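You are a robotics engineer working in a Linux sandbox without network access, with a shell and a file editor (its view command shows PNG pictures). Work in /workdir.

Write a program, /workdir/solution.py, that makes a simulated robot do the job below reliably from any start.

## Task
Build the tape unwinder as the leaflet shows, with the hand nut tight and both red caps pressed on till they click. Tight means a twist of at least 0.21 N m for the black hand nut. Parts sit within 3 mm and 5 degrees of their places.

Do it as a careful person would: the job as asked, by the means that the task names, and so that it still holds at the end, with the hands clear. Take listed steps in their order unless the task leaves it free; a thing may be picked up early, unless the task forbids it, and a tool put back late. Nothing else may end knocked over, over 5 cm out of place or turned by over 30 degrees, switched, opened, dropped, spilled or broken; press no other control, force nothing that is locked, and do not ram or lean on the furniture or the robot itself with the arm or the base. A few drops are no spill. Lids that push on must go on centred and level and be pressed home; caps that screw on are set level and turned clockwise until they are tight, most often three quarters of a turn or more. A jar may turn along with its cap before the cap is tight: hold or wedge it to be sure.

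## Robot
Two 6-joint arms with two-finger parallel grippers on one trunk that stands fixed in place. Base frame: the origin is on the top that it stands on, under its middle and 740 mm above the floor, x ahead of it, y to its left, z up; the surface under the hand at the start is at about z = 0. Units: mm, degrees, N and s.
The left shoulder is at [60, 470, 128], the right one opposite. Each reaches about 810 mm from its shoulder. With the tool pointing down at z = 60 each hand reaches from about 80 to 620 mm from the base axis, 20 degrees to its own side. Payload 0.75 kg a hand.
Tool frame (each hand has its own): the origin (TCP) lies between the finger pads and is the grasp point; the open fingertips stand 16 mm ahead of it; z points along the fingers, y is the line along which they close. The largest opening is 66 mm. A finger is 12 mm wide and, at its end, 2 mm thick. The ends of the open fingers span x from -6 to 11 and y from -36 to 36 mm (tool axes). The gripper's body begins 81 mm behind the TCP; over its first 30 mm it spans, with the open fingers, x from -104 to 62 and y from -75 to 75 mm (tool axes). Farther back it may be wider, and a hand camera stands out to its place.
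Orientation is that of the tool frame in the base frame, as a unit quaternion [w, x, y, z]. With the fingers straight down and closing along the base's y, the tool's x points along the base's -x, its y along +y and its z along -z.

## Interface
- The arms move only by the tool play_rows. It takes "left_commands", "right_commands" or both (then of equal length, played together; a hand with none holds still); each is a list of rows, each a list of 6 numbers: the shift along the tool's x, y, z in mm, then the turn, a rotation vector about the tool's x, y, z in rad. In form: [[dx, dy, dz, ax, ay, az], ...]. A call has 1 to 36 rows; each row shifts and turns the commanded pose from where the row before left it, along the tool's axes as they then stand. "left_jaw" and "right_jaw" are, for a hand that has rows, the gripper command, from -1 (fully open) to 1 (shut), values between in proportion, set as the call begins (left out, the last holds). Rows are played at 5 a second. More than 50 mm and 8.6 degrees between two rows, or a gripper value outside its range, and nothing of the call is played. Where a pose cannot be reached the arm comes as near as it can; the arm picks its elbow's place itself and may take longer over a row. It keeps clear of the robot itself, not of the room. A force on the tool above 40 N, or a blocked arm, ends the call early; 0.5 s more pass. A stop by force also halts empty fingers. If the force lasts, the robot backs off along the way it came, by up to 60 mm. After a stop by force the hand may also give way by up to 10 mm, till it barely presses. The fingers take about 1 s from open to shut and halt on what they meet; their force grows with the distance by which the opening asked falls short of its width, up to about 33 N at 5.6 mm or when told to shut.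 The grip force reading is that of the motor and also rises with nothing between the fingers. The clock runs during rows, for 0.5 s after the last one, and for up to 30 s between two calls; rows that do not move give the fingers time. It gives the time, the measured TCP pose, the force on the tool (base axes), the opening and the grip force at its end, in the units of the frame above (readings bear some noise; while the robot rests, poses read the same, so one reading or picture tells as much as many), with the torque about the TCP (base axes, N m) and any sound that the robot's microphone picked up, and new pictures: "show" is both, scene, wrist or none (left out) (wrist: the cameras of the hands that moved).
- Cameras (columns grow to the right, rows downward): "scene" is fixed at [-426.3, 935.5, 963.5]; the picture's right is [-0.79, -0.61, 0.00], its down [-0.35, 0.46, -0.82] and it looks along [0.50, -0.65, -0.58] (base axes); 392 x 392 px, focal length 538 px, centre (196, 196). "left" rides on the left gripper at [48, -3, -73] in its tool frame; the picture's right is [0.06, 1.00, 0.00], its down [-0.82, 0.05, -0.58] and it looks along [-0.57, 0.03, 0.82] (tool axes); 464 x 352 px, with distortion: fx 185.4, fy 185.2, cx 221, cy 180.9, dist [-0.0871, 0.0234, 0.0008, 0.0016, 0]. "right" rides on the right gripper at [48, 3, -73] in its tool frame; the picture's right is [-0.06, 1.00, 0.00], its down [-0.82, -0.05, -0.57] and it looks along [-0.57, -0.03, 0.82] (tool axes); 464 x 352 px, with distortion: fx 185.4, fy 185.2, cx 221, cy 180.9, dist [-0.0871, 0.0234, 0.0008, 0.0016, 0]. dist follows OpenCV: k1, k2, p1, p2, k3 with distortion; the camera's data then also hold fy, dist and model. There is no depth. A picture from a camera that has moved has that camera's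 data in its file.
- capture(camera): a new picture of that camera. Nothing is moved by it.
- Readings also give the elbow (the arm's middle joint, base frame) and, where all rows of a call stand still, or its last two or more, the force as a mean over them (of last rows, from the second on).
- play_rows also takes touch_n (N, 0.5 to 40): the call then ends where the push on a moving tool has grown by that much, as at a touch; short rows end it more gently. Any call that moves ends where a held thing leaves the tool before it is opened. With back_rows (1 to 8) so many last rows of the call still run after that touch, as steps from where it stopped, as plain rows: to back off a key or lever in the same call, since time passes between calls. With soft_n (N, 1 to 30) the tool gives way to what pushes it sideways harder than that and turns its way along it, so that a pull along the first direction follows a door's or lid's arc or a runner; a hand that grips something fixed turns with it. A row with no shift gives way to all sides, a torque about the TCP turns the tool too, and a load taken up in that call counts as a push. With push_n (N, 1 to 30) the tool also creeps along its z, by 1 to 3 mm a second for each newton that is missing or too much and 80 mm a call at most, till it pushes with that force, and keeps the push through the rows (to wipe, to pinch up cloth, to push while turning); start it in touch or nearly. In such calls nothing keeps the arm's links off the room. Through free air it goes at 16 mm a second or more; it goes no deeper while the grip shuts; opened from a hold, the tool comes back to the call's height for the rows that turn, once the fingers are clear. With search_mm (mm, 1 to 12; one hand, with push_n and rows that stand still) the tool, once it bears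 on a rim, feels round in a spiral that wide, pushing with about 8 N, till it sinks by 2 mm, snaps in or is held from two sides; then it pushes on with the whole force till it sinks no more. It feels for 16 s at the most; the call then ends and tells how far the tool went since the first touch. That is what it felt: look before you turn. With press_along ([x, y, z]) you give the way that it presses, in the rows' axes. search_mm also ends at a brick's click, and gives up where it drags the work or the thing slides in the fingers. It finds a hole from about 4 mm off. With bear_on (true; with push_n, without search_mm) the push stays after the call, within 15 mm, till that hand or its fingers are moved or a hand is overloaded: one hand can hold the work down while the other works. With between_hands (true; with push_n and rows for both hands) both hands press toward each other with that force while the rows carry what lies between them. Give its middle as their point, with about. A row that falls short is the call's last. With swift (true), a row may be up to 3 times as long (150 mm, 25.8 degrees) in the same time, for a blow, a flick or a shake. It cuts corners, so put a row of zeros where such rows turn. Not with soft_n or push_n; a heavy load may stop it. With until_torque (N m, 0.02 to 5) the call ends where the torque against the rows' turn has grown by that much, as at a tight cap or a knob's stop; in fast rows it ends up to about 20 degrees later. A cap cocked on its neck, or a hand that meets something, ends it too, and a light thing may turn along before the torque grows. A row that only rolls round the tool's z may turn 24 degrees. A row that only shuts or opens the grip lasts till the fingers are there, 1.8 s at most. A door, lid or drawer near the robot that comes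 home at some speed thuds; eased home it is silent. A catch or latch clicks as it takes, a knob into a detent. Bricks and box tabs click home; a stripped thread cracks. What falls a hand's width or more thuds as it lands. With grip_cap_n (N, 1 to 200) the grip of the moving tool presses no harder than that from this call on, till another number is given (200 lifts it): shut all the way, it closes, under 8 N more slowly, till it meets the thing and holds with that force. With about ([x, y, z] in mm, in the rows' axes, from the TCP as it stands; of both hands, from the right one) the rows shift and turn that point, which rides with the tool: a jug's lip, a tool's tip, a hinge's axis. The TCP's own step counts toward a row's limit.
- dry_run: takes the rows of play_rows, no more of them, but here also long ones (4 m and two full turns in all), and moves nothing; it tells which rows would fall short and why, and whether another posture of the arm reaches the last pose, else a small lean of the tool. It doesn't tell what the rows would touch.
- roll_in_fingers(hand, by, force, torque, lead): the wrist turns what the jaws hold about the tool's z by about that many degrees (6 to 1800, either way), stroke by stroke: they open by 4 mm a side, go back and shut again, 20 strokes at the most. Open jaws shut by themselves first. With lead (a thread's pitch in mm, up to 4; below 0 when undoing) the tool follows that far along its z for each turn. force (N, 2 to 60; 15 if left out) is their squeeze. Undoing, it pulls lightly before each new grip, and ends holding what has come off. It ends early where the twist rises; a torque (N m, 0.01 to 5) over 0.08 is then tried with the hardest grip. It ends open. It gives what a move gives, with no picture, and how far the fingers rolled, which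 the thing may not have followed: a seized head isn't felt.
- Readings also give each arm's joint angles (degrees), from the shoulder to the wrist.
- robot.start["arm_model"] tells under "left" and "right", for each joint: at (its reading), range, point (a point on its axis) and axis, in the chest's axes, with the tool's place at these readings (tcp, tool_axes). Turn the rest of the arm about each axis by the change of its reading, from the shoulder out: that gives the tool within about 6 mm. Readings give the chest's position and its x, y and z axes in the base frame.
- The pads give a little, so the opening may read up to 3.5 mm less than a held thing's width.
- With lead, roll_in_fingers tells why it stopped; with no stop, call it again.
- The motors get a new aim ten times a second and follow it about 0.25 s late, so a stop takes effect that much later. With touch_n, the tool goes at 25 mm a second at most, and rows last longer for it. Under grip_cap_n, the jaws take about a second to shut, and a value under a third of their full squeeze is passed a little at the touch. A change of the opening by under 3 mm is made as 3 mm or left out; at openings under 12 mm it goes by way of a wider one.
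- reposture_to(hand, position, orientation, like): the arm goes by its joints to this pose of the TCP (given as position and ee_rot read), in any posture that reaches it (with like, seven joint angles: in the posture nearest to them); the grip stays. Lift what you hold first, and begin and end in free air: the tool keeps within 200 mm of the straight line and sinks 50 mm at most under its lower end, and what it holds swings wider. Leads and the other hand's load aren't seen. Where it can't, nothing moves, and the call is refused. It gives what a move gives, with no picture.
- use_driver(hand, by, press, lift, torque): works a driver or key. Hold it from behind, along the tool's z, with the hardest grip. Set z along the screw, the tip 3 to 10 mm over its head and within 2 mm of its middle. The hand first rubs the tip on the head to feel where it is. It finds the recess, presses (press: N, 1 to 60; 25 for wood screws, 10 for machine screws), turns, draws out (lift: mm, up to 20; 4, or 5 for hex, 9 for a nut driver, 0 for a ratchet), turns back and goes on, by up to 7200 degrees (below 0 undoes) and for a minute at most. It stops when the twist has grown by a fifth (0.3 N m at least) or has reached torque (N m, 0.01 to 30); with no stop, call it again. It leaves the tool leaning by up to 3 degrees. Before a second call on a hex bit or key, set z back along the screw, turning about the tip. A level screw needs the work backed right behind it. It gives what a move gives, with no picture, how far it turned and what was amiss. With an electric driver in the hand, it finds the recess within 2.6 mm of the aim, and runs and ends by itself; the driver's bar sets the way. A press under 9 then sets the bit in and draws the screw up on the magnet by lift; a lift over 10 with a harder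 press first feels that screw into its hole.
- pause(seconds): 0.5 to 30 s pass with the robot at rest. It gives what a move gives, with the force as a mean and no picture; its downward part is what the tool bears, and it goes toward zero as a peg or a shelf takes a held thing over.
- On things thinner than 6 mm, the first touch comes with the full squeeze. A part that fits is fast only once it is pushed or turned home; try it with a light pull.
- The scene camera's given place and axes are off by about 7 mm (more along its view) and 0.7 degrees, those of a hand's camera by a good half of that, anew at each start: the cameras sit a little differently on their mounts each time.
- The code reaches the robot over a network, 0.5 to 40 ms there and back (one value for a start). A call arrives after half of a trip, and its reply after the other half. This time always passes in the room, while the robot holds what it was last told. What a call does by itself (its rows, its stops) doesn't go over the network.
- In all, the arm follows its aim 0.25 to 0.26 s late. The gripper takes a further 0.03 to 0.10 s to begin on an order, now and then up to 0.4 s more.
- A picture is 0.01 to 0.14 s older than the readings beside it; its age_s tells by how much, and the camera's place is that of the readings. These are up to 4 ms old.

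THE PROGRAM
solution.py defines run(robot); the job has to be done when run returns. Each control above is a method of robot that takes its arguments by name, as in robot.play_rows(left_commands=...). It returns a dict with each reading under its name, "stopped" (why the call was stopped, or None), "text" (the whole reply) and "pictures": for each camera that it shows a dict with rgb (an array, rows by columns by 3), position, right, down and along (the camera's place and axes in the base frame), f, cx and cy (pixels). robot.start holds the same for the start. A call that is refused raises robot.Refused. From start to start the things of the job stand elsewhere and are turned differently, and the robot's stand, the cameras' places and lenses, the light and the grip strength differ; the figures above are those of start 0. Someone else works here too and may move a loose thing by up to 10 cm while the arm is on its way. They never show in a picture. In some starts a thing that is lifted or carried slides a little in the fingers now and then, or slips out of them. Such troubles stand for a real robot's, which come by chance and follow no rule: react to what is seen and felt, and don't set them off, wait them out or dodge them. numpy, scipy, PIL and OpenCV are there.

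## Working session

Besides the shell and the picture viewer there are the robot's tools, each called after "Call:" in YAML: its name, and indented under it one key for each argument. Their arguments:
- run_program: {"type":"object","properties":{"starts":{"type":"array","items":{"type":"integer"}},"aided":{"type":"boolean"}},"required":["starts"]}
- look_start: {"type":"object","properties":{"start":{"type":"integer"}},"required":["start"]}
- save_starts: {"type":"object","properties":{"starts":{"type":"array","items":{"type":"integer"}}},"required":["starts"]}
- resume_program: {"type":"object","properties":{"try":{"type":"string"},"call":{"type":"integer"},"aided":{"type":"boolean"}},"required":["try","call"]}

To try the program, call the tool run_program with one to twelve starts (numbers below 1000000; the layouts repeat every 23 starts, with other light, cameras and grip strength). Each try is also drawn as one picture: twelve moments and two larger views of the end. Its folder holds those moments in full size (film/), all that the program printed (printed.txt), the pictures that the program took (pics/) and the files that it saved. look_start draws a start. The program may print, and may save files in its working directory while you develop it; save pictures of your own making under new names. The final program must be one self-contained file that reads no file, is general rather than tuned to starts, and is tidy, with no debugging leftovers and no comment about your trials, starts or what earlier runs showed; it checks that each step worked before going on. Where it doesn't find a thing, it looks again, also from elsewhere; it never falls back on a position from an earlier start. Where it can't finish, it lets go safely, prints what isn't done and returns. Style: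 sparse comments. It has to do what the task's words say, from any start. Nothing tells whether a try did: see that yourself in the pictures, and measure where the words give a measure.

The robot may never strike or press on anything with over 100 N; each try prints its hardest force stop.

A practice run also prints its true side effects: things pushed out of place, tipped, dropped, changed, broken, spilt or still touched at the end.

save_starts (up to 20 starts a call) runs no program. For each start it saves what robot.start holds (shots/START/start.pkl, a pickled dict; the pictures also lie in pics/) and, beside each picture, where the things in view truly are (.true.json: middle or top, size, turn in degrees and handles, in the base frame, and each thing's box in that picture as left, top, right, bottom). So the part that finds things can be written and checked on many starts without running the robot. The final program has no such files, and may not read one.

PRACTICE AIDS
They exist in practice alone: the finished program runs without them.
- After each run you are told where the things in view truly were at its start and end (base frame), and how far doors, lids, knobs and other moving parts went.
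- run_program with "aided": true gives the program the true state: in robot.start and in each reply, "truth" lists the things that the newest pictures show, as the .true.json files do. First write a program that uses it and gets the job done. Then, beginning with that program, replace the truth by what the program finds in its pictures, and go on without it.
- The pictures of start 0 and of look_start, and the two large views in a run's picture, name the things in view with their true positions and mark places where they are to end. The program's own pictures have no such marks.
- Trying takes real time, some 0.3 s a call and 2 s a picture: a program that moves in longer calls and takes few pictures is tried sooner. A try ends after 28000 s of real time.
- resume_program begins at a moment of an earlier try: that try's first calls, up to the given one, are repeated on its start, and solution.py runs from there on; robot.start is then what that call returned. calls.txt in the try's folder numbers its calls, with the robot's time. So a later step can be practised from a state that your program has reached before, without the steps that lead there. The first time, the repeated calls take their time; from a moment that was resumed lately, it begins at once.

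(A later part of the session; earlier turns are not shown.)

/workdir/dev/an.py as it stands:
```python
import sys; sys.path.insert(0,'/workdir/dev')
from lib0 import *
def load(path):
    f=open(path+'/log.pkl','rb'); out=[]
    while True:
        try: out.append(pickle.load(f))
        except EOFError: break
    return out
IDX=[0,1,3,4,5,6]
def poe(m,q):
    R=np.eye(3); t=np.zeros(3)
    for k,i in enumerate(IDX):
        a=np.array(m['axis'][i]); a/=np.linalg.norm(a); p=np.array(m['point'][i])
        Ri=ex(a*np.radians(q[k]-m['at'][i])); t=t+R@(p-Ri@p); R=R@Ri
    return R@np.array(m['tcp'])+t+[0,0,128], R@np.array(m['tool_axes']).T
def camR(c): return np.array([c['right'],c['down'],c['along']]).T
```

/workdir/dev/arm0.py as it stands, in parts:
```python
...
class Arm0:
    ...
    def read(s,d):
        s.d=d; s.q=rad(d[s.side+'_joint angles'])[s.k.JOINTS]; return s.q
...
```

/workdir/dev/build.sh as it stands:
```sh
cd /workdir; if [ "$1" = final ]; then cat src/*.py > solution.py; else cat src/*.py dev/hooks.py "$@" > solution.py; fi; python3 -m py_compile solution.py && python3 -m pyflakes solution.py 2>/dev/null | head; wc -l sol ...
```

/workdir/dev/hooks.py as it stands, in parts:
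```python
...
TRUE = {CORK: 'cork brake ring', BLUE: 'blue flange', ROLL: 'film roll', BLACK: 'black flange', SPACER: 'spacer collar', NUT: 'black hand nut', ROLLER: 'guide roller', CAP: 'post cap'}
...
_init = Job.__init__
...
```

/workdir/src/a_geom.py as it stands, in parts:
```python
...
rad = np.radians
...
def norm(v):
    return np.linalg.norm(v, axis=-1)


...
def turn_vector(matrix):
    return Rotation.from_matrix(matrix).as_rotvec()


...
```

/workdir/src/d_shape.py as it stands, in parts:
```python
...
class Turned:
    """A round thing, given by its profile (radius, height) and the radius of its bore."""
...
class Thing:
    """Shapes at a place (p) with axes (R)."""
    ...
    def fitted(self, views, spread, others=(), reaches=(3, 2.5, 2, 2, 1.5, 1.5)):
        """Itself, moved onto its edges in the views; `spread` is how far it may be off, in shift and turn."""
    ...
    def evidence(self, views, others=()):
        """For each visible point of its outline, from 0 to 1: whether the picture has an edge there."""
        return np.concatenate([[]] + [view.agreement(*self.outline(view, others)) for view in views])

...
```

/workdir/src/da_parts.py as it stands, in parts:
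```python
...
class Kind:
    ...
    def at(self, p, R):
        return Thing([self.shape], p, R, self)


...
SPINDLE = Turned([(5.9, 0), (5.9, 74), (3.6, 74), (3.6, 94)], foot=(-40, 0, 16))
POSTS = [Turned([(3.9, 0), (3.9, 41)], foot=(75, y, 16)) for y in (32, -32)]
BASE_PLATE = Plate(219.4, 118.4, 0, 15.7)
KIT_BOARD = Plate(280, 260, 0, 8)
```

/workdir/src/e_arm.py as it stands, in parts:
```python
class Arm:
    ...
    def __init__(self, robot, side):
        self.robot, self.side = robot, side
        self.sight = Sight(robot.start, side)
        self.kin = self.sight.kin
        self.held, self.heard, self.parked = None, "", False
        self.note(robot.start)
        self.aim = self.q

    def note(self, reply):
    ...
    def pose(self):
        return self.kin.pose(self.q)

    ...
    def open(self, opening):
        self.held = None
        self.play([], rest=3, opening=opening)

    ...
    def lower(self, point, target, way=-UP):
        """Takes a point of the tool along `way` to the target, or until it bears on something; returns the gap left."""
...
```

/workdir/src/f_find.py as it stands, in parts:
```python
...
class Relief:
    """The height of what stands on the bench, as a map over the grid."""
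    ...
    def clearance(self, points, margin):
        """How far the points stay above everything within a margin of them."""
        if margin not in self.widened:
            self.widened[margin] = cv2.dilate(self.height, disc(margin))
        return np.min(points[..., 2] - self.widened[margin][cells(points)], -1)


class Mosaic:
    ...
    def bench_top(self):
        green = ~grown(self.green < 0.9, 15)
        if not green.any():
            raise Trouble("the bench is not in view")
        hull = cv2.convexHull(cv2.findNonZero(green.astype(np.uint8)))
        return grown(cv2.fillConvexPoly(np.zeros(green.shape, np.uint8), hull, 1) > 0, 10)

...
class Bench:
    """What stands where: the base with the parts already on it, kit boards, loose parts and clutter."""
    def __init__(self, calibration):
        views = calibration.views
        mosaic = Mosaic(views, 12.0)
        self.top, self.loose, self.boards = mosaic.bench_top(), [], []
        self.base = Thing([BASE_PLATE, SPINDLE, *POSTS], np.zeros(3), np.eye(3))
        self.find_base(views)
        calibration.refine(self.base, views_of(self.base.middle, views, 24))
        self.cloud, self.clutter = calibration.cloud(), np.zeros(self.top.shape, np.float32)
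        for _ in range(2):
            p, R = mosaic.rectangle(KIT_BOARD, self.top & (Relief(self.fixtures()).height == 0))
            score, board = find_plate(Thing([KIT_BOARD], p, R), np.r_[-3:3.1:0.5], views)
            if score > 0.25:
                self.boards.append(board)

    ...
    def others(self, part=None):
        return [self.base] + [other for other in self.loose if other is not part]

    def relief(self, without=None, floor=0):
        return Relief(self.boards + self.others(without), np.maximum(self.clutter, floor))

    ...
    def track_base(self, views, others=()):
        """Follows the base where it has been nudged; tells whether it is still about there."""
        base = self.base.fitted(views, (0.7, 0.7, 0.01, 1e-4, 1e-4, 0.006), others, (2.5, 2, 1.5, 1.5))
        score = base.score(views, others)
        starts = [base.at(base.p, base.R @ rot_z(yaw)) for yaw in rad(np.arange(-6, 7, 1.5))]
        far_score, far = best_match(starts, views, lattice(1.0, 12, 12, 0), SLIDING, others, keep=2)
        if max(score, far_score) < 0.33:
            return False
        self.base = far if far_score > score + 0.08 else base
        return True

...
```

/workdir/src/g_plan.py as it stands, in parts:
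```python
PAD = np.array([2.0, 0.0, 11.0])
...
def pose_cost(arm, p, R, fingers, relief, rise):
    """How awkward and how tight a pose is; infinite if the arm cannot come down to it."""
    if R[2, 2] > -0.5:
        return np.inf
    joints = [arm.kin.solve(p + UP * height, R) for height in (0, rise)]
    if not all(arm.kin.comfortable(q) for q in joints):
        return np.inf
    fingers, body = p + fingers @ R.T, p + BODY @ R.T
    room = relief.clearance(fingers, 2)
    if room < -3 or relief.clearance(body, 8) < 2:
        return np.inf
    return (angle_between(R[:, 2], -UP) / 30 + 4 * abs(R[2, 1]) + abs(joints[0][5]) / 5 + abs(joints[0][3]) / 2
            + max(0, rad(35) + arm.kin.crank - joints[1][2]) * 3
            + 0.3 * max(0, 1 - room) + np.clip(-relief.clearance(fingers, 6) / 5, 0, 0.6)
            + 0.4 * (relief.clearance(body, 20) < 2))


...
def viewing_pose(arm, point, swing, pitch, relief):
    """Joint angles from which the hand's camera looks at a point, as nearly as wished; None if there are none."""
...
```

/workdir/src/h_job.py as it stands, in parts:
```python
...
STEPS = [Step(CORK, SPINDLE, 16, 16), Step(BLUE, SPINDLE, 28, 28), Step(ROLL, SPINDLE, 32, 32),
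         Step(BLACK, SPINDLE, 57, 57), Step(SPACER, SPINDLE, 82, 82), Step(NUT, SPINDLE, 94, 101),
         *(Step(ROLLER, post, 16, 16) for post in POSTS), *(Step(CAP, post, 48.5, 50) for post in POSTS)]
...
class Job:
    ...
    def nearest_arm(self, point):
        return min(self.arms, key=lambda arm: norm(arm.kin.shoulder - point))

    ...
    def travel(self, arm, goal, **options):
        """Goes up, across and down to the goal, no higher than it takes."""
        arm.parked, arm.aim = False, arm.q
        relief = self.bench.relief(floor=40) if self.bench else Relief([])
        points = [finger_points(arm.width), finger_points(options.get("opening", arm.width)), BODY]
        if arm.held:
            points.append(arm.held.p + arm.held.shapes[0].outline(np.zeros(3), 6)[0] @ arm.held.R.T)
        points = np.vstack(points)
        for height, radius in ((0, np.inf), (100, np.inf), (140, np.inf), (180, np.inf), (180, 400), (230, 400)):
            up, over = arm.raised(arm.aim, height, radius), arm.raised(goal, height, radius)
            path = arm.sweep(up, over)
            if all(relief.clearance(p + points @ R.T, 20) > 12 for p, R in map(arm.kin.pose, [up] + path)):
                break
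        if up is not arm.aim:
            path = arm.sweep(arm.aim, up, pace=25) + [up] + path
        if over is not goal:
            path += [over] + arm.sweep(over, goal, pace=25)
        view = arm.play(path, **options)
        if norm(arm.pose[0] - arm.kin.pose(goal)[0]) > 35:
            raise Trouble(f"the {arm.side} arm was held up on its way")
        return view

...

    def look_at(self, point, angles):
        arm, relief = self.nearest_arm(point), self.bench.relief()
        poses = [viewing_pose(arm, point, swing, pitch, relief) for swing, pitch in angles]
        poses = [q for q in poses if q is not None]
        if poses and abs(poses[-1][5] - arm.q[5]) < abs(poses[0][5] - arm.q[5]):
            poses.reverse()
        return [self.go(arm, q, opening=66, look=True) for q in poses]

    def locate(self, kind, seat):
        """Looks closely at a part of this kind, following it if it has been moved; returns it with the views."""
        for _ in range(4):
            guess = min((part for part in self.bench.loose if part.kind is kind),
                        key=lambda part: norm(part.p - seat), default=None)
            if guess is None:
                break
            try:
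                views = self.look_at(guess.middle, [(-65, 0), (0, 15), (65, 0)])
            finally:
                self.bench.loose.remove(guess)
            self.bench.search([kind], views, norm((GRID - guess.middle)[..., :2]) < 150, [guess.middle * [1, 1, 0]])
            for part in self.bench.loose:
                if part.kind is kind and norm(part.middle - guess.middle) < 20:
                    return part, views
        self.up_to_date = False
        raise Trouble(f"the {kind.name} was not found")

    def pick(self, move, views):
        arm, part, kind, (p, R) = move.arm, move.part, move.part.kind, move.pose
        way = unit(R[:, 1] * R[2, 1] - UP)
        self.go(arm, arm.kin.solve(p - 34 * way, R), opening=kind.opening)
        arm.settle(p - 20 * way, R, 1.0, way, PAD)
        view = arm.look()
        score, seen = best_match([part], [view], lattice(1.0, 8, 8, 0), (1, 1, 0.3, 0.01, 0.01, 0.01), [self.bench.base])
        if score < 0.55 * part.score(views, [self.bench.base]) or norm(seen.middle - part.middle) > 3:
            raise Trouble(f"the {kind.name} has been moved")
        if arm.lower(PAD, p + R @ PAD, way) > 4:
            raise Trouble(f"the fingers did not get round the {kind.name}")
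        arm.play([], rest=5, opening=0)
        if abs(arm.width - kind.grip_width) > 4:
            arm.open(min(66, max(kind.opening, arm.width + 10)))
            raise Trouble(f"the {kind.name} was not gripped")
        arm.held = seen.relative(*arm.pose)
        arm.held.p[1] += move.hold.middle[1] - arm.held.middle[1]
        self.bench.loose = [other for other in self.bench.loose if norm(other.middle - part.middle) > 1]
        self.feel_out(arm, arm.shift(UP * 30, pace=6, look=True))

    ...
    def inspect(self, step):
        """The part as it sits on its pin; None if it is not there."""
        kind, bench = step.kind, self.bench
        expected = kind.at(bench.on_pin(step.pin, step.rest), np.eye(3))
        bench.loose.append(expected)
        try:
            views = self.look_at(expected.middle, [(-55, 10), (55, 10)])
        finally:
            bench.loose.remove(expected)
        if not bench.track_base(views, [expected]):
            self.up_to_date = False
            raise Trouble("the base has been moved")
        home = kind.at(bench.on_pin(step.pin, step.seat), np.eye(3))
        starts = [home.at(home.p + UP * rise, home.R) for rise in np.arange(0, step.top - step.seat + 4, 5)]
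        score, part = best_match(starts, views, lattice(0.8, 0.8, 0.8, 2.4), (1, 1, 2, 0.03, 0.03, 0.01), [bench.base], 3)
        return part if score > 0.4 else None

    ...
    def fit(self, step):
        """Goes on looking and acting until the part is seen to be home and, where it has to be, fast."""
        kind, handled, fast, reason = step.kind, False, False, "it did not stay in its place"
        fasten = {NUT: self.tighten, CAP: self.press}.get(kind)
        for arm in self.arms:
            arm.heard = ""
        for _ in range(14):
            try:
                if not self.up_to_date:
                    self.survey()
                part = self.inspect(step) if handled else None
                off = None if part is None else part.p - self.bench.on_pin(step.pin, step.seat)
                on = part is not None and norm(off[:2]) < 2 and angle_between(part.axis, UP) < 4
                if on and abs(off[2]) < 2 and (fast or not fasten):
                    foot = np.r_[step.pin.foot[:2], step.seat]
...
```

```bash
cd /workdir && cat dev/vm.py; ls runs/014_start0 | grep jpg | head -30 | tr '\n' ' '; python3 - <<'E'
import sys; sys.path.insert(0,'dev')
from an import load
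L=load('runs/014_start0')
for i in (120,121): print(len(L[i][1]['left_commands']), L[i][2]['text'][:700].split('right_position')[0])
E
cd runs/014_start0; python3 ../../dev/vm.py 3 0.45 0 0 1392 1056 v047_held.jpg v052_held.jpg v073_insp0.jpg v076_see.jpg v085_held.jpg v087_held.jpg
```

```text
import sys,cv2,numpy as np
# vm.py cols scale x0 y0 x1 y1 files
cols=int(sys.argv[1]); sc=float(sys.argv[2]); x0,y0,x1,y1=map(int,sys.argv[3:7]); ims=[]
for f in sys.argv[7:]:
    im=cv2.resize(cv2.imread(f)[y0:y1,x0:x1],None,fx=sc,fy=sc,interpolation=cv2.INTER_AREA)
    cv2.putText(im,f.split('/')[-1][:-4],(3,14),0,0.5,(0,255,255),1); ims.append(im)
while len(ims)%cols: ims.append(0*ims[0])
cv2.imwrite('/tmp/m.png',np.vstack([np.hstack(ims[i:i+cols]) for i in range(0,len(ims),cols)]))
v038_see.jpg v047_held.jpg v049_held.jpg v052_held.jpg v073_insp0.jpg v073_insp1.jpg v076_see.jpg v085_held.jpg v087_held.jpg v089_held.jpg v119_insp0.jpg v119_insp1.jpg v123_insp0.jpg v123_insp1.jpg v147_insp0.jpg v147_insp1.jpg v150_see.jpg v159_held.jpg v161_held.jpg v163_held.jpg v194_insp0.jpg v194_insp1.jpg v198_insp0.jpg v198_insp1.jpg v222_insp0.jpg v222_insp1.jpg v226_insp0.jpg v226_insp1.jpg v250_insp0.jpg v250_insp1.jpg 12 time: 347.7
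left_position: [111.5, 299.2, 79.6]
left_ee_rot: [0.007, -0.036, 0.999, -0.009]
left_wrist_force: [1.6, -6.3, -0.1]
left_mean force: [2.15, -5.72, -0.91]
left_moment: [-0.24, -0.18, -0.06]
left_grip_width: 65.9
left_grip_force: 0.1
left_joint angles: [73.8, -28.4, 0.0, 146.5, -0.6, 60.8, 78.2]
left_elbow: [34.9, 556.9, 420.0]

11 time: 349.4
left_position: [115.1, 329.8, 80.6]
left_ee_rot: [0.038, 0.203, 0.977, -0.051]
left_wrist_force: [1.4, -6.0, 1.1]
left_moment: [0.2, -0.02, -0.01]
left_grip_width: 65.9
left_grip_force: 0.2
left_joint angles: [69.0, -41.1, 0.0, 153.5, -0.5, 60.3, 45.8]
left_elbow: [6.0, 611.9, 393.3]
left hand out of reach, approached as far as the arm can: row 5 (row 5: the arm would meet the robot's body; short by 8.0 mm and 7.0 degrees)
```

View /tmp/m.png

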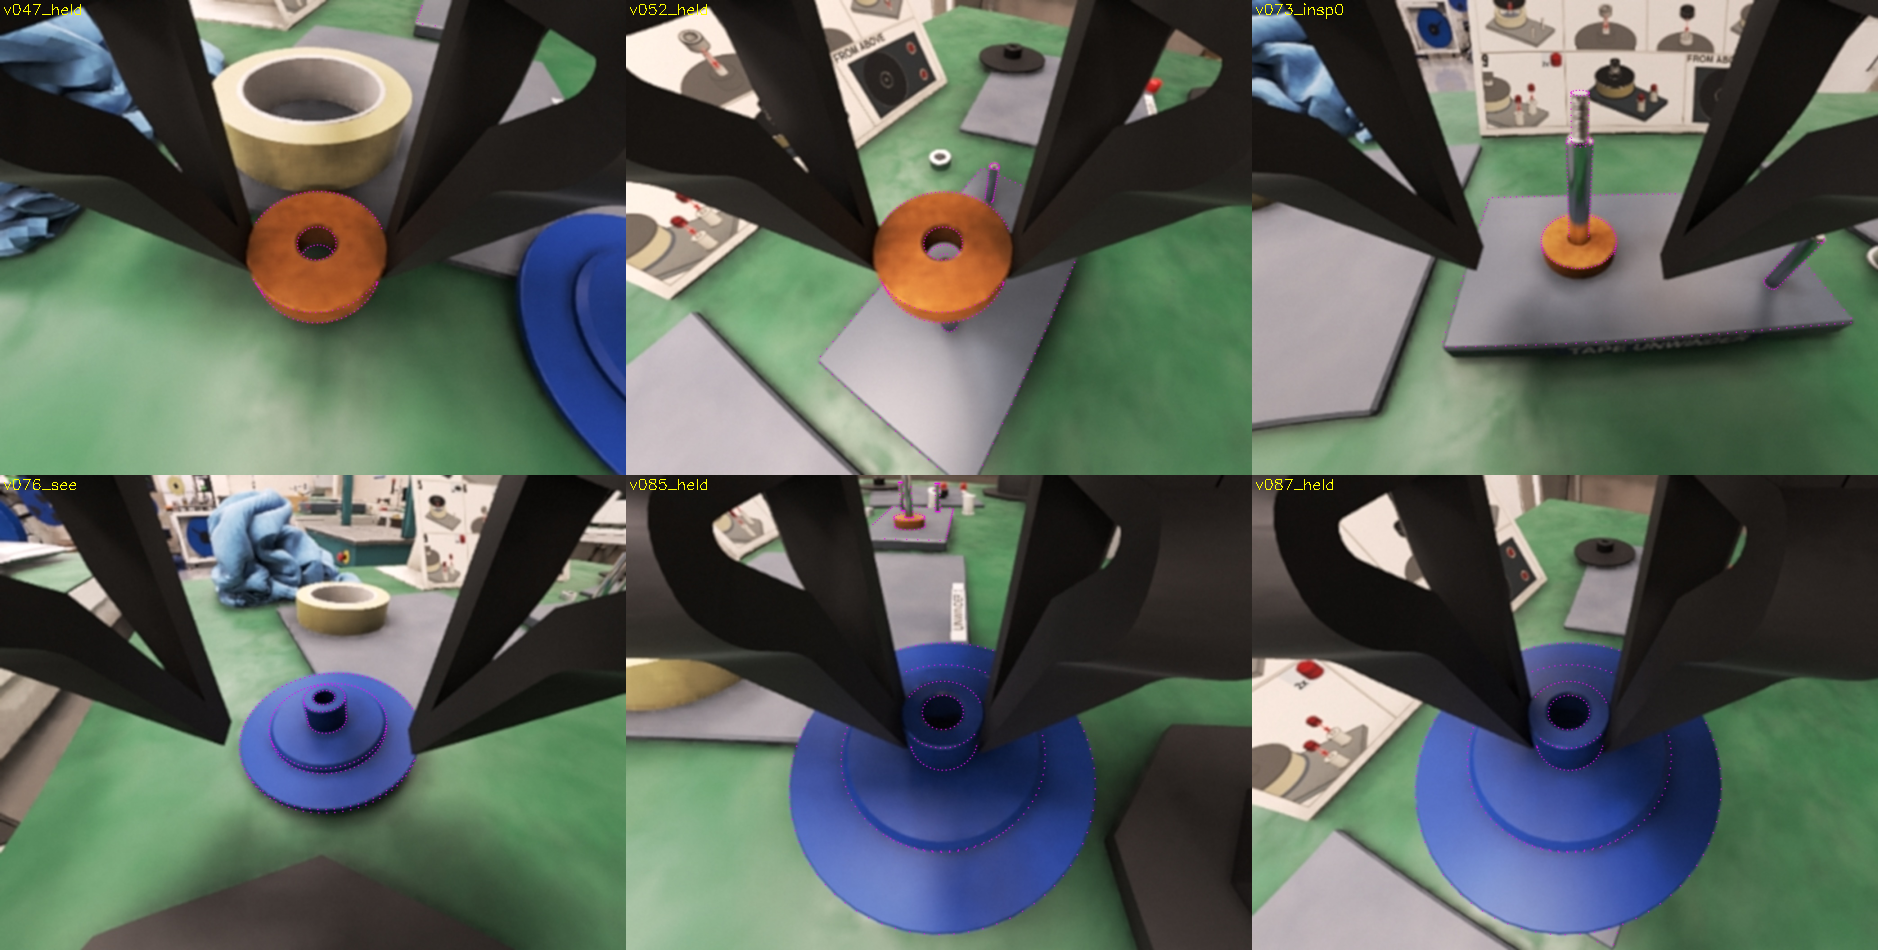

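```bash
cd /workdir && python3 - <<'E'
s=open('src/f_find.py').read()
s=s.replace('''        base = self.base.fitted(views, (0.7''','''        if len(self.base.evidence(views, others)) < 50:
            return True
        base = self.base.fitted(views, (0.7''')
s=s.replace('''        self.top, self.loose, self.boards = mosaic.bench_top(), [], []
''','''        self.top, self.loose, self.boards = mosaic.bench_top(), [], []
        self.columns = [Thing([TRUNK], np.zeros(3), np.eye(3))] + [
            Thing([TURRET], sight.kin.shoulder * [1, 1, 0], np.eye(3)) for sight in calibration.sights]
''')
s=s.replace("Relief(self.boards + self.others(without), np.maximum","Relief(self.columns + self.boards + self.others(without), np.maximum")
open('src/f_find.py','w').write(s)
s=open('src/da_parts.py').read()
s+='''TRUNK = Turned([(35, 0), (35, 390)])
TURRET = Turned([(72, 0), (72, 390)])
'''
open('src/da_parts.py','w').write(s)
s=open('src/e_arm.py').read()
s=s.replace('''        self.held, self.heard, self.parked = None, "", False
''','''        self.held, self.heard, self.parked, self.failed_at = None, "", False, []
''')
open('src/e_arm.py','w').write(s)
s=open('src/g_plan.py').read()
s=s.replace('''            + 0.4 * (relief.clearance(body, 20) < 2))''','''            + 0.4 * (relief.clearance(body, 20) < 2)
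            + sum(norm(p - place) < 60 and norm(turn_vector(R @ axes.T)) < rad(20) for place, axes in arm.failed_at))''')
open('src/g_plan.py','w').write(s)
s=open('src/h_job.py').read()
s=s.replace('''        if norm(arm.pose[0] - arm.kin.pose(goal)[0]) > 35:
''','''        if view is None and norm(arm.pose[0] - arm.kin.pose(goal)[0]) > 35:
            arm.failed_at.append(arm.kin.pose(goal))
''')
s=s.replace('''            try:
                views = self.look_at(guess.middle, [(-65, 0), (0, 15), (65, 0)])
            finally:
                self.bench.loose.remove(guess)
''','''            views = self.look_at(guess, [(-65, 0), (0, 15), (65, 0)])
            self.bench.loose.remove(guess)
''')
s=s.replace('''        bench.loose.append(expected)
        try:
            views = self.look_at(expected.middle, [(-55, 10), (55, 10)])
        finally:
            bench.loose.remove(expected)
''','''        views = self.look_at(expected, [(-55, 10), (55, 10)])
''')
s=s.replace('''    def look_at(self, point, angles):
        arm, relief = self.nearest_arm(point), self.bench.relief()
        poses = [viewing_pose(arm, point, swing''','''    def look_at(self, part, angles):
        arm, relief = self.nearest_arm(part.p), Relief([part], self.bench.relief().height)
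        poses = [viewing_pose(arm, part.middle, swing''')
s=s.replace('''        if arm.lower(PAD, p + R @ PAD, way) > 4:
''','''        arm.failed_at.append(move.pose)
        if arm.lower(PAD, p + R @ PAD, way) > 4:
''')
s=s.replace('''            arm.heard = ""
''','''            arm.heard, arm.failed_at = "", []
''')
open('src/h_job.py','w').write(s)
E
cat > dev/resume.py <<'E'
# resumed runs: rebuild the job from the state saved at a step's beginning
def _resumed_init(j, robot):
    st = pickle.load(open(STATE, 'rb'))
    if 'arm_model' not in robot.start or 'left' not in robot.start.get('pictures', {}) or 'right' not in robot.start.get('pictures', {}):
        first = pickle.load(open(os.path.dirname(STATE) + '/log.pkl', 'rb'))[2]
    else: first = robot.start
    now = robot.start; robot.start = first; _init(j, robot); DEV.job = j
    for a, (o, m, sm, pk) in zip(j.arms, st['arms']):
        a.sight.offsets, a.sight.mount, a.sight.stated_mount, a.parked = o, m, sm, pk; a.note(now); a.aim = a.q
    b = j.bench = Bench.__new__(Bench); b.top, b.clutter, b.cloud = st['top'], st['clutter'], st['cloud']
    b.base = Thing([BASE_PLATE, SPINDLE, *POSTS], *st['base']); b.boards = [Thing([KIT_BOARD], *x) for x in st['boards']]
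    b.columns = [Thing([TRUNK], np.zeros(3), np.eye(3))] + [Thing([TURRET], a.kin.shoulder * [1, 1, 0], np.eye(3)) for a in j.arms]
    b.loose = [next(k for k in TRUE if k.name == n).at(p, R) for n, p, R in st['loose']]
    for s in STEPS[:len(STEPS) - st['left']]: b.base.shapes.append(Turned(s.kind.shape.profile, s.kind.shape.bore, np.r_[s.pin.foot[:2], s.seat], s.kind.shape.blind))
    j.steps = j.steps[len(STEPS) - st['left']:][:COUNT]; j.up_to_date = True; j.surveys = 1
Job.__init__ = _resumed_init
E
cat > dev/rbuild.sh <<'E'
# rbuild.sh run call count [extra files]
cd /workdir; echo "STATE='/workdir/runs/$1/state$(printf %03d $2).pkl'; COUNT=$3" > /tmp/st.py; bash dev/build.sh /tmp/st.py dev/resume.py "${@:4}"
E
ls runs/014_start0/*.pkl; bash dev/rbuild.sh 014_start0 73 10
```

```text
runs/014_start0/log.pkl
runs/014_start0/state073.pkl
1631 solution.py
```

Call:
resume_program:
  try: "014_start0"
  call: 73
  aided: true

```text
start 0: the program ran to its end; ended at 1311 s after 414 calls; force stops 0; side effects: none; picture: runs/015_start0/film.png
truly, at the start (base frame, mm): unwinder base middle [303.0, -33.0, 55.0], turned -91.0 degrees; cork brake ring middle [381.0, 412.0, 6.0], turned 128.0 degrees; blue flange middle [236.0, 400.0, 20.0], turned -143.0 degrees; film roll middle [411.0, 318.0, 23.0], turned -89.0 degrees; black flange middle [451.0, -424.0, 21.0], turned -16.0 degrees; spacer collar middle [410.0, -139.0, 6.0], turned 92.0 degrees; guide roller middle [212.0, -189.0, 16.0], turned -40.0 degrees; guide roller middle [284.0, -219.0, 20.0], turned 3.0 degrees; black hand nut middle [272.0, -307.0, 17.0], turned -179.0 degrees; post cap middle [220.0, -464.0, 16.0], turned -3.0 degrees; post cap middle [276.0, -451.0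, 16.0], turned -77.0 degrees; roller kit board middle [329.0, -367.0, 4.0], turned -77.0 degrees; flange kit board middle [349.0, 247.0, 4.0], turned -89.0 degrees; anti-static t-shirt middle [602.0, 372.0, 44.0], its own corners (two of the hem, then the upper outer ends) [[508.0, 364.0, 4.0], [613.0, 392.0, 2.0], [521.0, 243.0, 12.0], [532.0, 432.0, 1.0]], the middle of its top edge [712.0, 340.0, 5.0], 12% lying open
truly, at the end (base frame, mm): unwinder base middle [304.0, -33.0, 55.0], turned -91.0 degrees; blue flange middle [304.0, 8.0, 41.0], turned -122.0 degrees; film roll middle [305.0, 8.0, 47.0], turned -133.0 degrees; black flange middle [305.0, 8.0, 69.0], turned 25.0 degrees; spacer collar middle [305.0, 8.0, 88.0], turned 76.0 degrees; guide roller middle [270.0, -107.0, 32.0], turned -41.0 degrees; guide roller middle [334.0, -108.0, 32.0], turned -58.0 degrees; black hand nut middle [304.0, 7.0, 103.0], turned -173.0 degrees; post cap middle [270.0, -107.0, 57.0], turned 56.0 degrees; post cap middle [334.0, -108.0, 57.0], turned -32.0 degrees; roller kit board middle [329.0, -367.0, 4.0], turned -77.0 degrees; flange kit board middle [349.0, 247.0, 4.0], turned -89.0 degrees; anti-static t-shirt middle [602.0, 372.0, 44.0], its own corners (two of the hem, then the upper outer ends) [[508.0, 364.0, 4.0], [613.0, 392.0, 2.0], [521.0, 243.0, 12.0], [532.0, 432.0, 1.0]], the middle of its top edge [712.0, 340.0, 5.0], 12% lying open
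```

```bash
cd /workdir && cut -c1-230 runs/015_start0/log.txt | grep -v "roll 5 " | head -170
```

```text
   0  ===== blue flange t=0 real=214 cpu=1
   2    search *0.57 0.56 0.05 [232.69 399.62  17.6 ] tilt 6.6 [([236.0, 400.0, 20.0], 7)]
   2   pick left cost 0.6 hold pitch 0 tool tilt 7 hold [ 2.  0. 30.] goal [301.3    7.21  28.  ]
   6    settle 3 miss [-0.52  0.05 -0.26] 0.3
  10    lower gap -0.6: 12(0.2,-0.2)f5 4(0.4,-0.4)f3 -1(0.3,0.4)f5
  12    hold [ 1.66  0.28 28.06] [ 0.   -0.01 -1.  ] moved [-0.27  0.14 -0.9 ] 0.3 score 0.29>0.48 [([233.0, 401.0, 44.0], 6)]
  12   width 25.0
  14     hold [ 1.64  0.29 27.97] [-0.   -0.01 -1.  ] moved [-0.02  0.01 -0.1 ] 0.1 score 0.54>0.53 [([306.0, 8.0, 144.0], 1)]
  14     base True [0. 0.] -0.00 score 0.00 n 0
  21     settle 7 miss [0.25 0.47 2.05] 0.3
  22     hold [ 1.65  0.24 27.97] [-0.   -0.01 -1.  ] moved [ 0.01 -0.04  0.01] 0.0 score 0.51>0.52 [([306.0, 8.0, 130.0], 1)]
  22     base True [0. 0.] -0.00 score 0.00 n 0
  35    lower gap -0.3: 83(0.7,0.0)f2 77(1.3,-0.5)f2 68(1.1,0.3)f2 62(0.3,-0.8)f3 55(-0.3,-0.7)f2 50(-0.2,-0.7)f2 41(-0.4,-0.4)f2 36(-0.4,-0.4)f4 30(-0.3,-0.5)f5 23(-0.8,-0.9)f5 15(-0.7,-1.0)f5 6(-0.6,-1.0)f4 -0(-0.4,-0.8)f6
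  40    base True [ 0.02 -0.18] -0.03 score 0.50 n 467
  40   inspect (array([-0.56,  0.2 , -0.71]), 'tilt 0.3 score 0.55') [([304.0, 7.0, 42.0], 0)]
  40  ===== film roll t=309 real=401 cpu=11
  43    search *0.68 [407.72 318.09  22.27] tilt 0.1 [([411.0, 318.0, 23.0], 0)]
  43   pick left cost 0.6 hold pitch 0 tool tilt 0 hold [ 2.  46.5 34. ] goal [301.34   7.03  32.  ]
  46    settle 2 miss [0.22 0.26 0.13] 0.3
  50    lower gap -1.8: 12(0.5,0.5)f4 4(0.3,1.0)f4 -2(0.7,0.8)f4
  52    hold [ 2.11 46.43 31.77] [ 0.03 -0.01 -1.  ] moved [-0.01 -0.18  0.09] 1.0 score 0.41>0.67 [([406.0, 321.0, 39.0], 1)]
  52   width 16.3
  54     hold [ 2.25 46.43 31.8 ] [ 0.03 -0.   -1.  ] moved [ 0.14 -0.    0.03] 0.2 score 0.61>0.64 [([307.0, 6.0, 154.0], 1)]
  54     base True [-0.17  1.27] 0.54 score 0.66 n 139
  62     settle 8 miss [0.01 0.26 2.  ] 0.4
  63     hold [ 2.41 46.37 31.86] [ 0.03  0.   -1.  ] moved [ 0.16 -0.06  0.06] 0.2 score 0.61>0.64 [([305.0, 9.0, 131.0], 0)]
  63     base True [-0.24 -0.27] 0.03 score 0.55 n 207
  76    lower gap -0.4: 77(0.2,0.3)f2 72(0.5,-0.3)f2 62(0.2,1.0)f1 57(0.6,-0.6)f2 50(0.5,-0.2)f1 44(0.6,-0.8)f2 37(0.6,-0.5)f2 31(0.9,-0.8)f2 23(0.9,-1.1)f2 15(0.6,0.1)f2 8(0.5,-0.6)f2 1(0.3,-0.9)f3 -0(0.3,-1.6)f8
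  81    base True [-0.14 -0.39] 0.01 score 0.46 n 681
  81   inspect (array([ 1.26, -0.16, -0.36]), 'tilt 0.4 score 0.77') [([305.0, 7.0, 47.0], 0)]
  81  ===== black flange t=410 real=542 cpu=15
  85    search *0.70 [ 449.11 -424.25   21.11] tilt 0.0 [([451.0, -424.0, 21.0], 0)]
  85   pick right cost 0.1 hold pitch 0 tool tilt 0 hold [ 2.   0.  29.5] goal [300.39   7.65  57.  ]
  88    settle 2 miss [-0.92  0.12 -0.23] 0.2
  92    lower gap -1.9: 12(0.4,0.3)f4 5(0.0,-0.1)f3 -2(0.8,0.1)f4
  94    hold [ 3.33 -0.08 26.56] [ 0.02  0.   -1.  ] moved [ 0.14 -0.22 -0.04] 1.3 score 0.38>0.55 [([445.0, -425.0, 37.0], 1)]
  94   width 30.7
  96     hold [ 3.26 -0.08 26.63] [ 0.01  0.01 -1.  ] moved [-0.06 -0.    0.07] 0.2 score 0.47>0.48 [([307.0, 6.0, 148.0], 2)]
  96     base True [ 0.09 -0.88] -0.06 score 0.60 n 57
 107     settle 11 miss [ 0.3  -0.35  0.8 ] 0.3
 108     hold [ 3.24 -0.1  26.55] [ 0.01  0.01 -1.  ] moved [-0.02 -0.02 -0.08] 0.1 score 0.53>0.54 [([304.0, 6.0, 128.0], 0)]
 108     base True [-0.02 -0.17] -0.08 score 0.68 n 64
 116    lower gap 0.5: 46(0.2,-0.6)f3 39(0.4,-0.5)f3 29(0.4,-0.3)f1 22(-0.2,-0.2)f2 16(0.0,0.1)f2 10(0.4,0.5)f2 4(0.6,0.9)f3 1(1.2,1.2)f8
 122    base True [0.24 0.52] -0.07 score 0.48 n 549
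 122   inspect (array([ 0.15,  0.8 , -0.89]), 'tilt 0.8 score 0.57') [([305.0, 8.0, 70.0], 0)]
 122  ===== spacer collar t=518 real=695 cpu=21
 126    search *0.72 [ 407.57 -138.9     6.28] tilt 0.0 [([410.0, -139.0, 6.0], 0)]
 126   pick right cost 0.1 hold pitch 0 tool tilt 0 hold [ 2.  0. 20.] goal [300.84   7.12  82.  ]
 128    settle 1 miss [ 0.06  0.81 -0.77] 0.3
 132    lower gap -1.1: 12(0.2,0.3)f4 3(0.7,0.3)f4 -1(0.6,0.2)f4
 134    hold [ 1.86 -0.22 19.04] [ 0.02  0.01 -1.  ] moved [-0.6  -0.22  0.37] 1.1 score 0.47>0.54 [([406.0, -143.0, 18.0], 2)]
 134   width 22.6
 136     hold [ 1.6  -0.34 19.37] [ 0.03  0.01 -1.  ] moved [-0.26 -0.12  0.33] 0.5 score 0.53>0.55 [([303.0, 7.0, 154.0], 1)]
 136     base True [0.23 0.29] -0.20 score 0.63 n 244
 139     settle 3 miss [-0.13  0.07 -2.41] 0.4
 140     hold [ 1.66 -0.27 19.15] [ 0.03  0.02 -1.  ] moved [ 0.06  0.07 -0.22] 0.2 score 0.54>0.54 [([304.0, 7.0, 119.0], 2)]
 140     base True [-0.   -0.21] -0.13 score 0.58 n 193
 144    lower gap -0.2: 20(-0.2,0.2)f3 8(-0.7,-1.4)f2 5(0.4,0.5)f3 -0(0.5,0.3)f3
 149    base True [0.1  0.27] 0.06 score 0.55 n 836
 149   inspect (array([-0.38,  0.27, -0.9 ]), 'tilt 1.4 score 0.61') [([305.0, 8.0, 88.0], 0)]
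 149  ===== hand nut t=594 real=786 cpu=27
 153    search 0.56 0.56 0.35 *0.57 0.22 0.49 [ 269.5  -307.42   17.63] tilt 2.2 [([272.0, -307.0, 17.0], 0)]
 153   pick right cost 0.1 hold pitch 0 tool tilt 2 hold [ 2.   0.  21.5] goal [301.36   7.47 101.  ]
 155    settle 1 miss [-0.02  0.16 -0.11] 0.5
 159    lower gap -2.0: 12(-0.1,-0.0)f5 4(-0.2,-0.2)f4 -2(-0.2,-0.2)f4
 161    hold [ 2.07 -0.02 18.68] [ 0.  0. -1.] moved [ 0.35 -0.02 -0.29] 0.0 score 0.36>0.39 [([268.0, -310.0, 39.0], 1)]
 161   width 28.0
 163     hold [ 2.14  0.02 18.64] [-0.  0. -1.] moved [ 0.07  0.04 -0.04] 0.3 score 0.35>0.35 [([308.0, 9.0, 146.0], 2)]
 163     base True [-0.19 -0.31] -0.08 score 0.58 n 218
 171     settle 8 miss [ 0.25 -0.04  1.28] 0.3
 172     hold [ 0.14 -0.25 22.78] [ 0.07  0.   -1.  ] moved [-2.   -0.27  4.14] 4.2 score 0.15>0.35 [([305.0, 7.0, 121.0], 1)]
 172     base True [-0.02  0.02] 0.01 score 0.59 n 159
 173     settle 1 miss [-0.02 -0.37 -2.35] 0.3
 174     hold [ 0.22 -0.16 22.64] [ 0.07  0.01 -1.  ] moved [ 0.08  0.09 -0.14] 0.3 score 0.35>0.35 [([304.0, 6.0, 122.0], 6)]
 174     base True [-0.01  0.04] -0.01 score 0.58 n 178
 176    lower gap -0.4: 4(0.0,0.9)f4 -0(0.1,0.6)f7
 181    base True [0.18 0.38] 0.11 score 0.59 n 762
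 181   inspect (array([-0.4 ,  0.18,  7.57]), 'tilt 1.8 score 0.45') [([304.0, 7.0, 110.0], 0)]
 190    settle 8 miss [ 0.17 -0.43  1.17] 0.1
 193    lower gap 0.3: 11(0.2,-0.0)f3 4(0.2,0.3)f2 0(0.5,-0.1)f3
 194    roll -150 q 150 M -0.02 w 43.7 at [  1.02   0.48 122.63] 
 196    roll 300 q -150 M 0.06 w 28.6 at [ -0.48  -0.41 121.73] 
 198    roll -300 q 150 M 0.0 w 41.6 at [  0.61   1.29 123.22] 
 201    roll 300 q -149 M 0.04 w 28.6 at [ -1.27  -0.21 122.63] 
 203    roll -300 q 150 M 0.02 w 41.8 at [ -0.28  -0.41 121.22] 
 205    roll 300 q -150 M 0.09 w 28.5 at [ -1.17  -0.1  120.73] 
 207    roll -300 q 150 M 0.04 w 41.4 at [ -0.18   0.19 122.73] 
 210    roll 300 q -150 M 0.04 w 28.6 at [  0.32  -1.   121.4 ] 
 212    roll -300 q 149 M -0.01 w 41.6 at [ -0.18  -0.   122.71] 
 215    roll 300 q -150 M 0.03 w 28.6 at [ -0.08  -0.69 120.21] 
 217    roll -300 q 149 M -0.01 w 41.6 at [  0.02  -0.29 120.  ] 
 220    roll 300 q -150 M 0.04 w 28.5 at [  0.11  -0.69 118.1 ] 
 222    roll -300 q 150 M 0.01 w 41.4 at [  0.31   0.12 117.3 ] 
 224    roll 300 q -150 M 0.06 w 28.6 at [ -0.58  -0.48 116.41] 
 226    roll -300 q 150 M 0.01 w 41.8 at [ -0.29   0.52 117.31] 
 229    roll 300 q 61 M -0.12 w 28.8 at [ -2.28   0.02 116.92] stop
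 239   tighten -> True
 241    base True [0.15 0.21] 0.00 score 0.61 n 763
 241   inspect None [([304.0, 7.0, 103.0], 0)]
 241    TROUBLE in locate the hand nut was not found
 262    search 
 262    search nut0.19 nut*0.40 nut0.27 nut0.27 nut0.24 nut0.39 nut0.25 roller*0.67 roller*0.61 cap*0.55 cap*0.51
 262   survey: base [300.59 -32.47  -0.  ] -91.1 boards 2; guide roller [ 209 -190   15] 0; guide roller [ 282 -220   21] 20; red cap [ 274 -452   18] 0; red cap [ 218 -465   17] 0; hand nut [-19   2  16] 41
 265    base True [-0.05  0.39] 0.00 score 0.60 n 765
 265   inspect (array([-0.45,  0.14,  0.25]), 'tilt 2.2 score 0.42') [([304.0, 7.0, 103.0], 0)]
 265  ===== guide roller t=918 real=1262 cpu=66
 269    search *0.62 [ 282.03 -218.79   19.37] tilt 19.3 [([212.0, -189.0, 16.0], 0), ([284.0, -219.0, 20.0], 20)]
 269   pick right cost 0.9 hold pitch 0 tool tilt 19 hold [ 2.  0. 32.] goal [ 331.06 -107.69   16.  ]
 272    settle 2 miss [-0.35 -0.63 -0.41] 0.4
 276    lower gap -1.9: 13(-0.3,-0.4)f4 5(-0.2,-0.8)f4 -2(0.3,-0.4)f4
 278    hold [ 3.45  0.17 27.82] [ 0. -0. -1.] moved [-0.34  0.1  -0.8 ] 0.7 score 0.43>0.55 [([212.0, -189.0, 16.0], 0), ([282.0, -223.0, 40.0], 22)]
 278   width 21.3
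 280     hold [ 2.97  0.01 28.04] [ 0.01  0.   -1.  ] moved [-0.49 -0.16  0.22] 0.4 score 0.47>0.53 [([212.0, -189.0, 16.0], 0), ([334.0, -107.0, 103.0], 1)]
 280     base True [ 0.2  -0.32] 0.27 score 0.58 n 265
 288     settle 8 miss [ 0.11 -0.4  -0.22] 0.3
 289     hold [ 2.78 -0.35 27.77] [ 0.01  0.01 -1.  ] moved [-0.18 -0.36 -0.27] 0.6 score 0.46>0.57 [([212.0, -189.0, 16.0], 0), ([335.0, -108.0, 76.0], 2)]
 289     base True [-0.    0.09] -0.04 score 0.57 n 230
 290     settle 1 miss [-0.36 -0.08 -0.8 ] 0.1
 291     hold [ 2.74 -0.34 27.84] [ 0.    0.01 -1.  ] moved [-0.04  0.    0.07] 0.1 score 0.58>0.58 [([212.0, -189.0, 16.0], 0), ([334.0, -107.0, 75.0], 2)]
 291     base True [-0.11  0.02] 0.05 score 0.58 n 229
 294    lower gap 28.1: 41(1.0,-0.1)f13 30(1.2,0.1)f4 28(1.1,0.2)f15
 295    hold [ 5.04 -0.29 27.69] [-0.08  0.01 -1.  ] moved [ 2.3   0.05 -0.14] 5.0 score 0.27>0.56 [([212.0, -189.0, 16.0], 0), ([335.0, -108.0, 60.0], 5)]
 298     hold [ 1.37 -0.29 27.99] [ 0.03  0.01 -1.  ] moved [-3.67  0.01  0.29] 6.6 score 0.22>0.56 [([212.0, -189.0, 16.0], 0), ([332.0, -111.0, 83.0], 1)]
 298     base True [-0.17  0.03] 0.03 score 0.59 n 218
 303     settle 5 miss [0.24 0.34 1.48] 0.3
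 304     hold [ 1.47 -0.26 27.91] [ 0.03  0.01 -1.  ] moved [ 0.1   0.02 -0.07] 0.1 score 0.56>0.57 [([212.0, -189.0, 16.0], 0), ([334.0, -107.0, 78.0], 1)]
 304     base True [ 0.27 -0.11] -0.07 score 0.57 n 227
 310    lower gap 0.6: 41(0.1,0.1)f10 30(0.5,-0.1)f4 22(0.4,-0.1)f4 19(0.2,-0.3)f12 9(0.2,-0.7)f7 1(-0.0,-0.4)f9
 315    base True [ 0.04 -0.09] -0.02 score 0.58 n 834
 315   inspect (array([-0.08, -0.97,  0.34]), 'tilt 1.0 score 0.66') [([212.0, -189.0, 16.0], 0), ([334.0, -108.0, 32.0], 0)]
 315  ===== guide roller t=1040 real=1432 cpu=76
 318    search *0.65 [ 209.2  -189.94   15.7 ] tilt 0.0 [([212.0, -189.0, 16.0], 0), ([334.0, -108.0, 32.0], 0)]
 318   pick right cost 0.0 hold pitch 0 tool tilt 0 hold [ 2.  0. 32.] goal [ 267.58 -106.94   16.  ]
 321    settle 2 miss [-0.19  0.27  0.15] 0.3
 325    lower gap -2.5: 12(0.7,0.9)f4 4(0.6,0.6)f4 -3(-0.1,-0.7)f4
 327    hold [ 1.29 -0.5  29.33] [ 0.01  0.02 -1.  ] moved [-0.36 -0.33  0.27] 0.5 score 0.54>0.57 [([210.0, -194.0, 37.0], 1), ([334.0, -108.0, 32.0], 0)]
 327   width 21.4
 329     hold [ 1.32 -0.48 29.37] [ 0.01  0.02 -1.  ] moved [0.03 0.01 0.04] 0.2 score 0.58>0.59 [([270.0, -107.0, 102.0], 1), ([334.0, -108.0, 32.0], 0)]
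 329     base True [ 0.13 -0.23] 0.14 score 0.64 n 258
 331     settle 2 miss [-0.22  0.18 -0.57] 0.4
 332     hold [ 1.33 -0.52 29.32] [ 0.01  0.02 -1.  ] moved [ 0.01 -0.03 -0.05] 0.1 score 0.57>0.58 [([271.0, -107.0, 76.0], 1), ([334.0, -108.0, 32.0], 0)]
 332     base True [ 0.05 -0.11] -0.03 score 0.62 n 253
 338    lower gap 0.2: 37(0.3,0.9)f7 29(0.6,0.4)f4 21(0.2,0.1)f4 15(-0.5,0.3)f9 6(-0.6,0.2)f4 0(-0.6,0.4)f11
 344    base True [ 0.   -0.02] -0.04 score 0.62 n 830
 344   inspect (array([-0.55, -0.08,  0.14]), 'tilt 0.9 score 0.64') [([270.0, -107.0, 32.0], 0), ([334.0, -108.0, 32.0], 0)]
 344  ===== red cap t=1108 real=1530 cpu=82
 347    search *0.63 [ 274.5  -451.43   16.56] tilt 0.0 [([220.0, -464.0, 16.0], 0), ([276.0, -451.0, 16.0], 0)]
 347   pick right cost 0.0 hold pitch 0 tool tilt 0 hold [ 2.   0.  21.5] goal [ 331.84 -108.28   50.  ]
 351    settle 3 miss [0.09 0.99 0.17] 0.4
 355    lower gap -1.3: 12(0.8,0.9)f5 4(0.1,0.4)f4 -1(0.3,0.4)f5
 357    hold [ 1.86 -0.12 20.68] [ 0.02  0.   -1.  ] moved [-0.55 -0.12  0.51] 0.7 score 0.55>0.60 [([220.0, -464.0, 16.0], 0), ([271.0, -451.0, 39.0], 1)]
 357   width 17.0
 359     hold [ 1.76 -0.16 20.86] [ 0.02  0.   -1.  ] moved [-0.11 -0.04  0.18] 0.1 score 0.49>0.51 [([220.0, -464.0, 16.0], 0), ([337.0, -110.0, 90.0], 1)]
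 359     base True [-0.19 -0.11] -0.06 score 0.54 n 400
 361     settle 2 miss [-0.2  -0.13  0.18] 0.1
 362     hold [ 1.76 -0.17 20.76] [ 0.02  0.01 -1.  ] moved [ 0.01 -0.02 -0.1 ] 0.2 score 0.53>0.53 [([220.0, -464.0, 16.0], 0), ([334.0, -109.0, 70.0], 1)]
 362     base True [-0.03 -0.22] -0.19 score 0.51 n 376
 364    lower gap -0.7: 4(0.3,0.3)f4 -1(0.1,0.2)f7
 369    base True [-0.06  0.21] -0.08 score 0.60 n 1124
 369   inspect (array([ 0.08, -0.02,  1.69]), 'tilt 1.1 score 0.69') [([220.0, -464.0, 16.0], 0), ([334.0, -108.0, 58.0], 0)]
 372    settle 2 miss [-0.04 -0.44  0.88] 0.3
 373    lower gap -0.7: -1(0.5,-0.3)f5
 374    HEARD snap
 376   press -> True
 378    base True [-0.07 -0.03] -0.00 score 0.58 n 1145
 378   inspect (array([ 0.15, -0.13,  0.61]), 'tilt 0.7 score 0.66') [([220.0, -464.0, 16.0], 0), ([334.0, -108.0, 57.0], 0)]
 378  ===== red cap t=1201 real=1636 cpu=90
 380    search 0.59 0.60 *0.60 [ 218.23 -465.04   16.21] tilt 1.0 [([220.0, -464.0, 16.0], 0), ([334.0, -108.0, 57.0], 0)]
 380   pick right cost 0.5 hold pitch 0 tool tilt 1 hold [ 2.   0.  21.5] goal [ 267.07 -107.3    50.  ]
 384    settle 3 miss [0.77 0.39 1.12] 0.2
```

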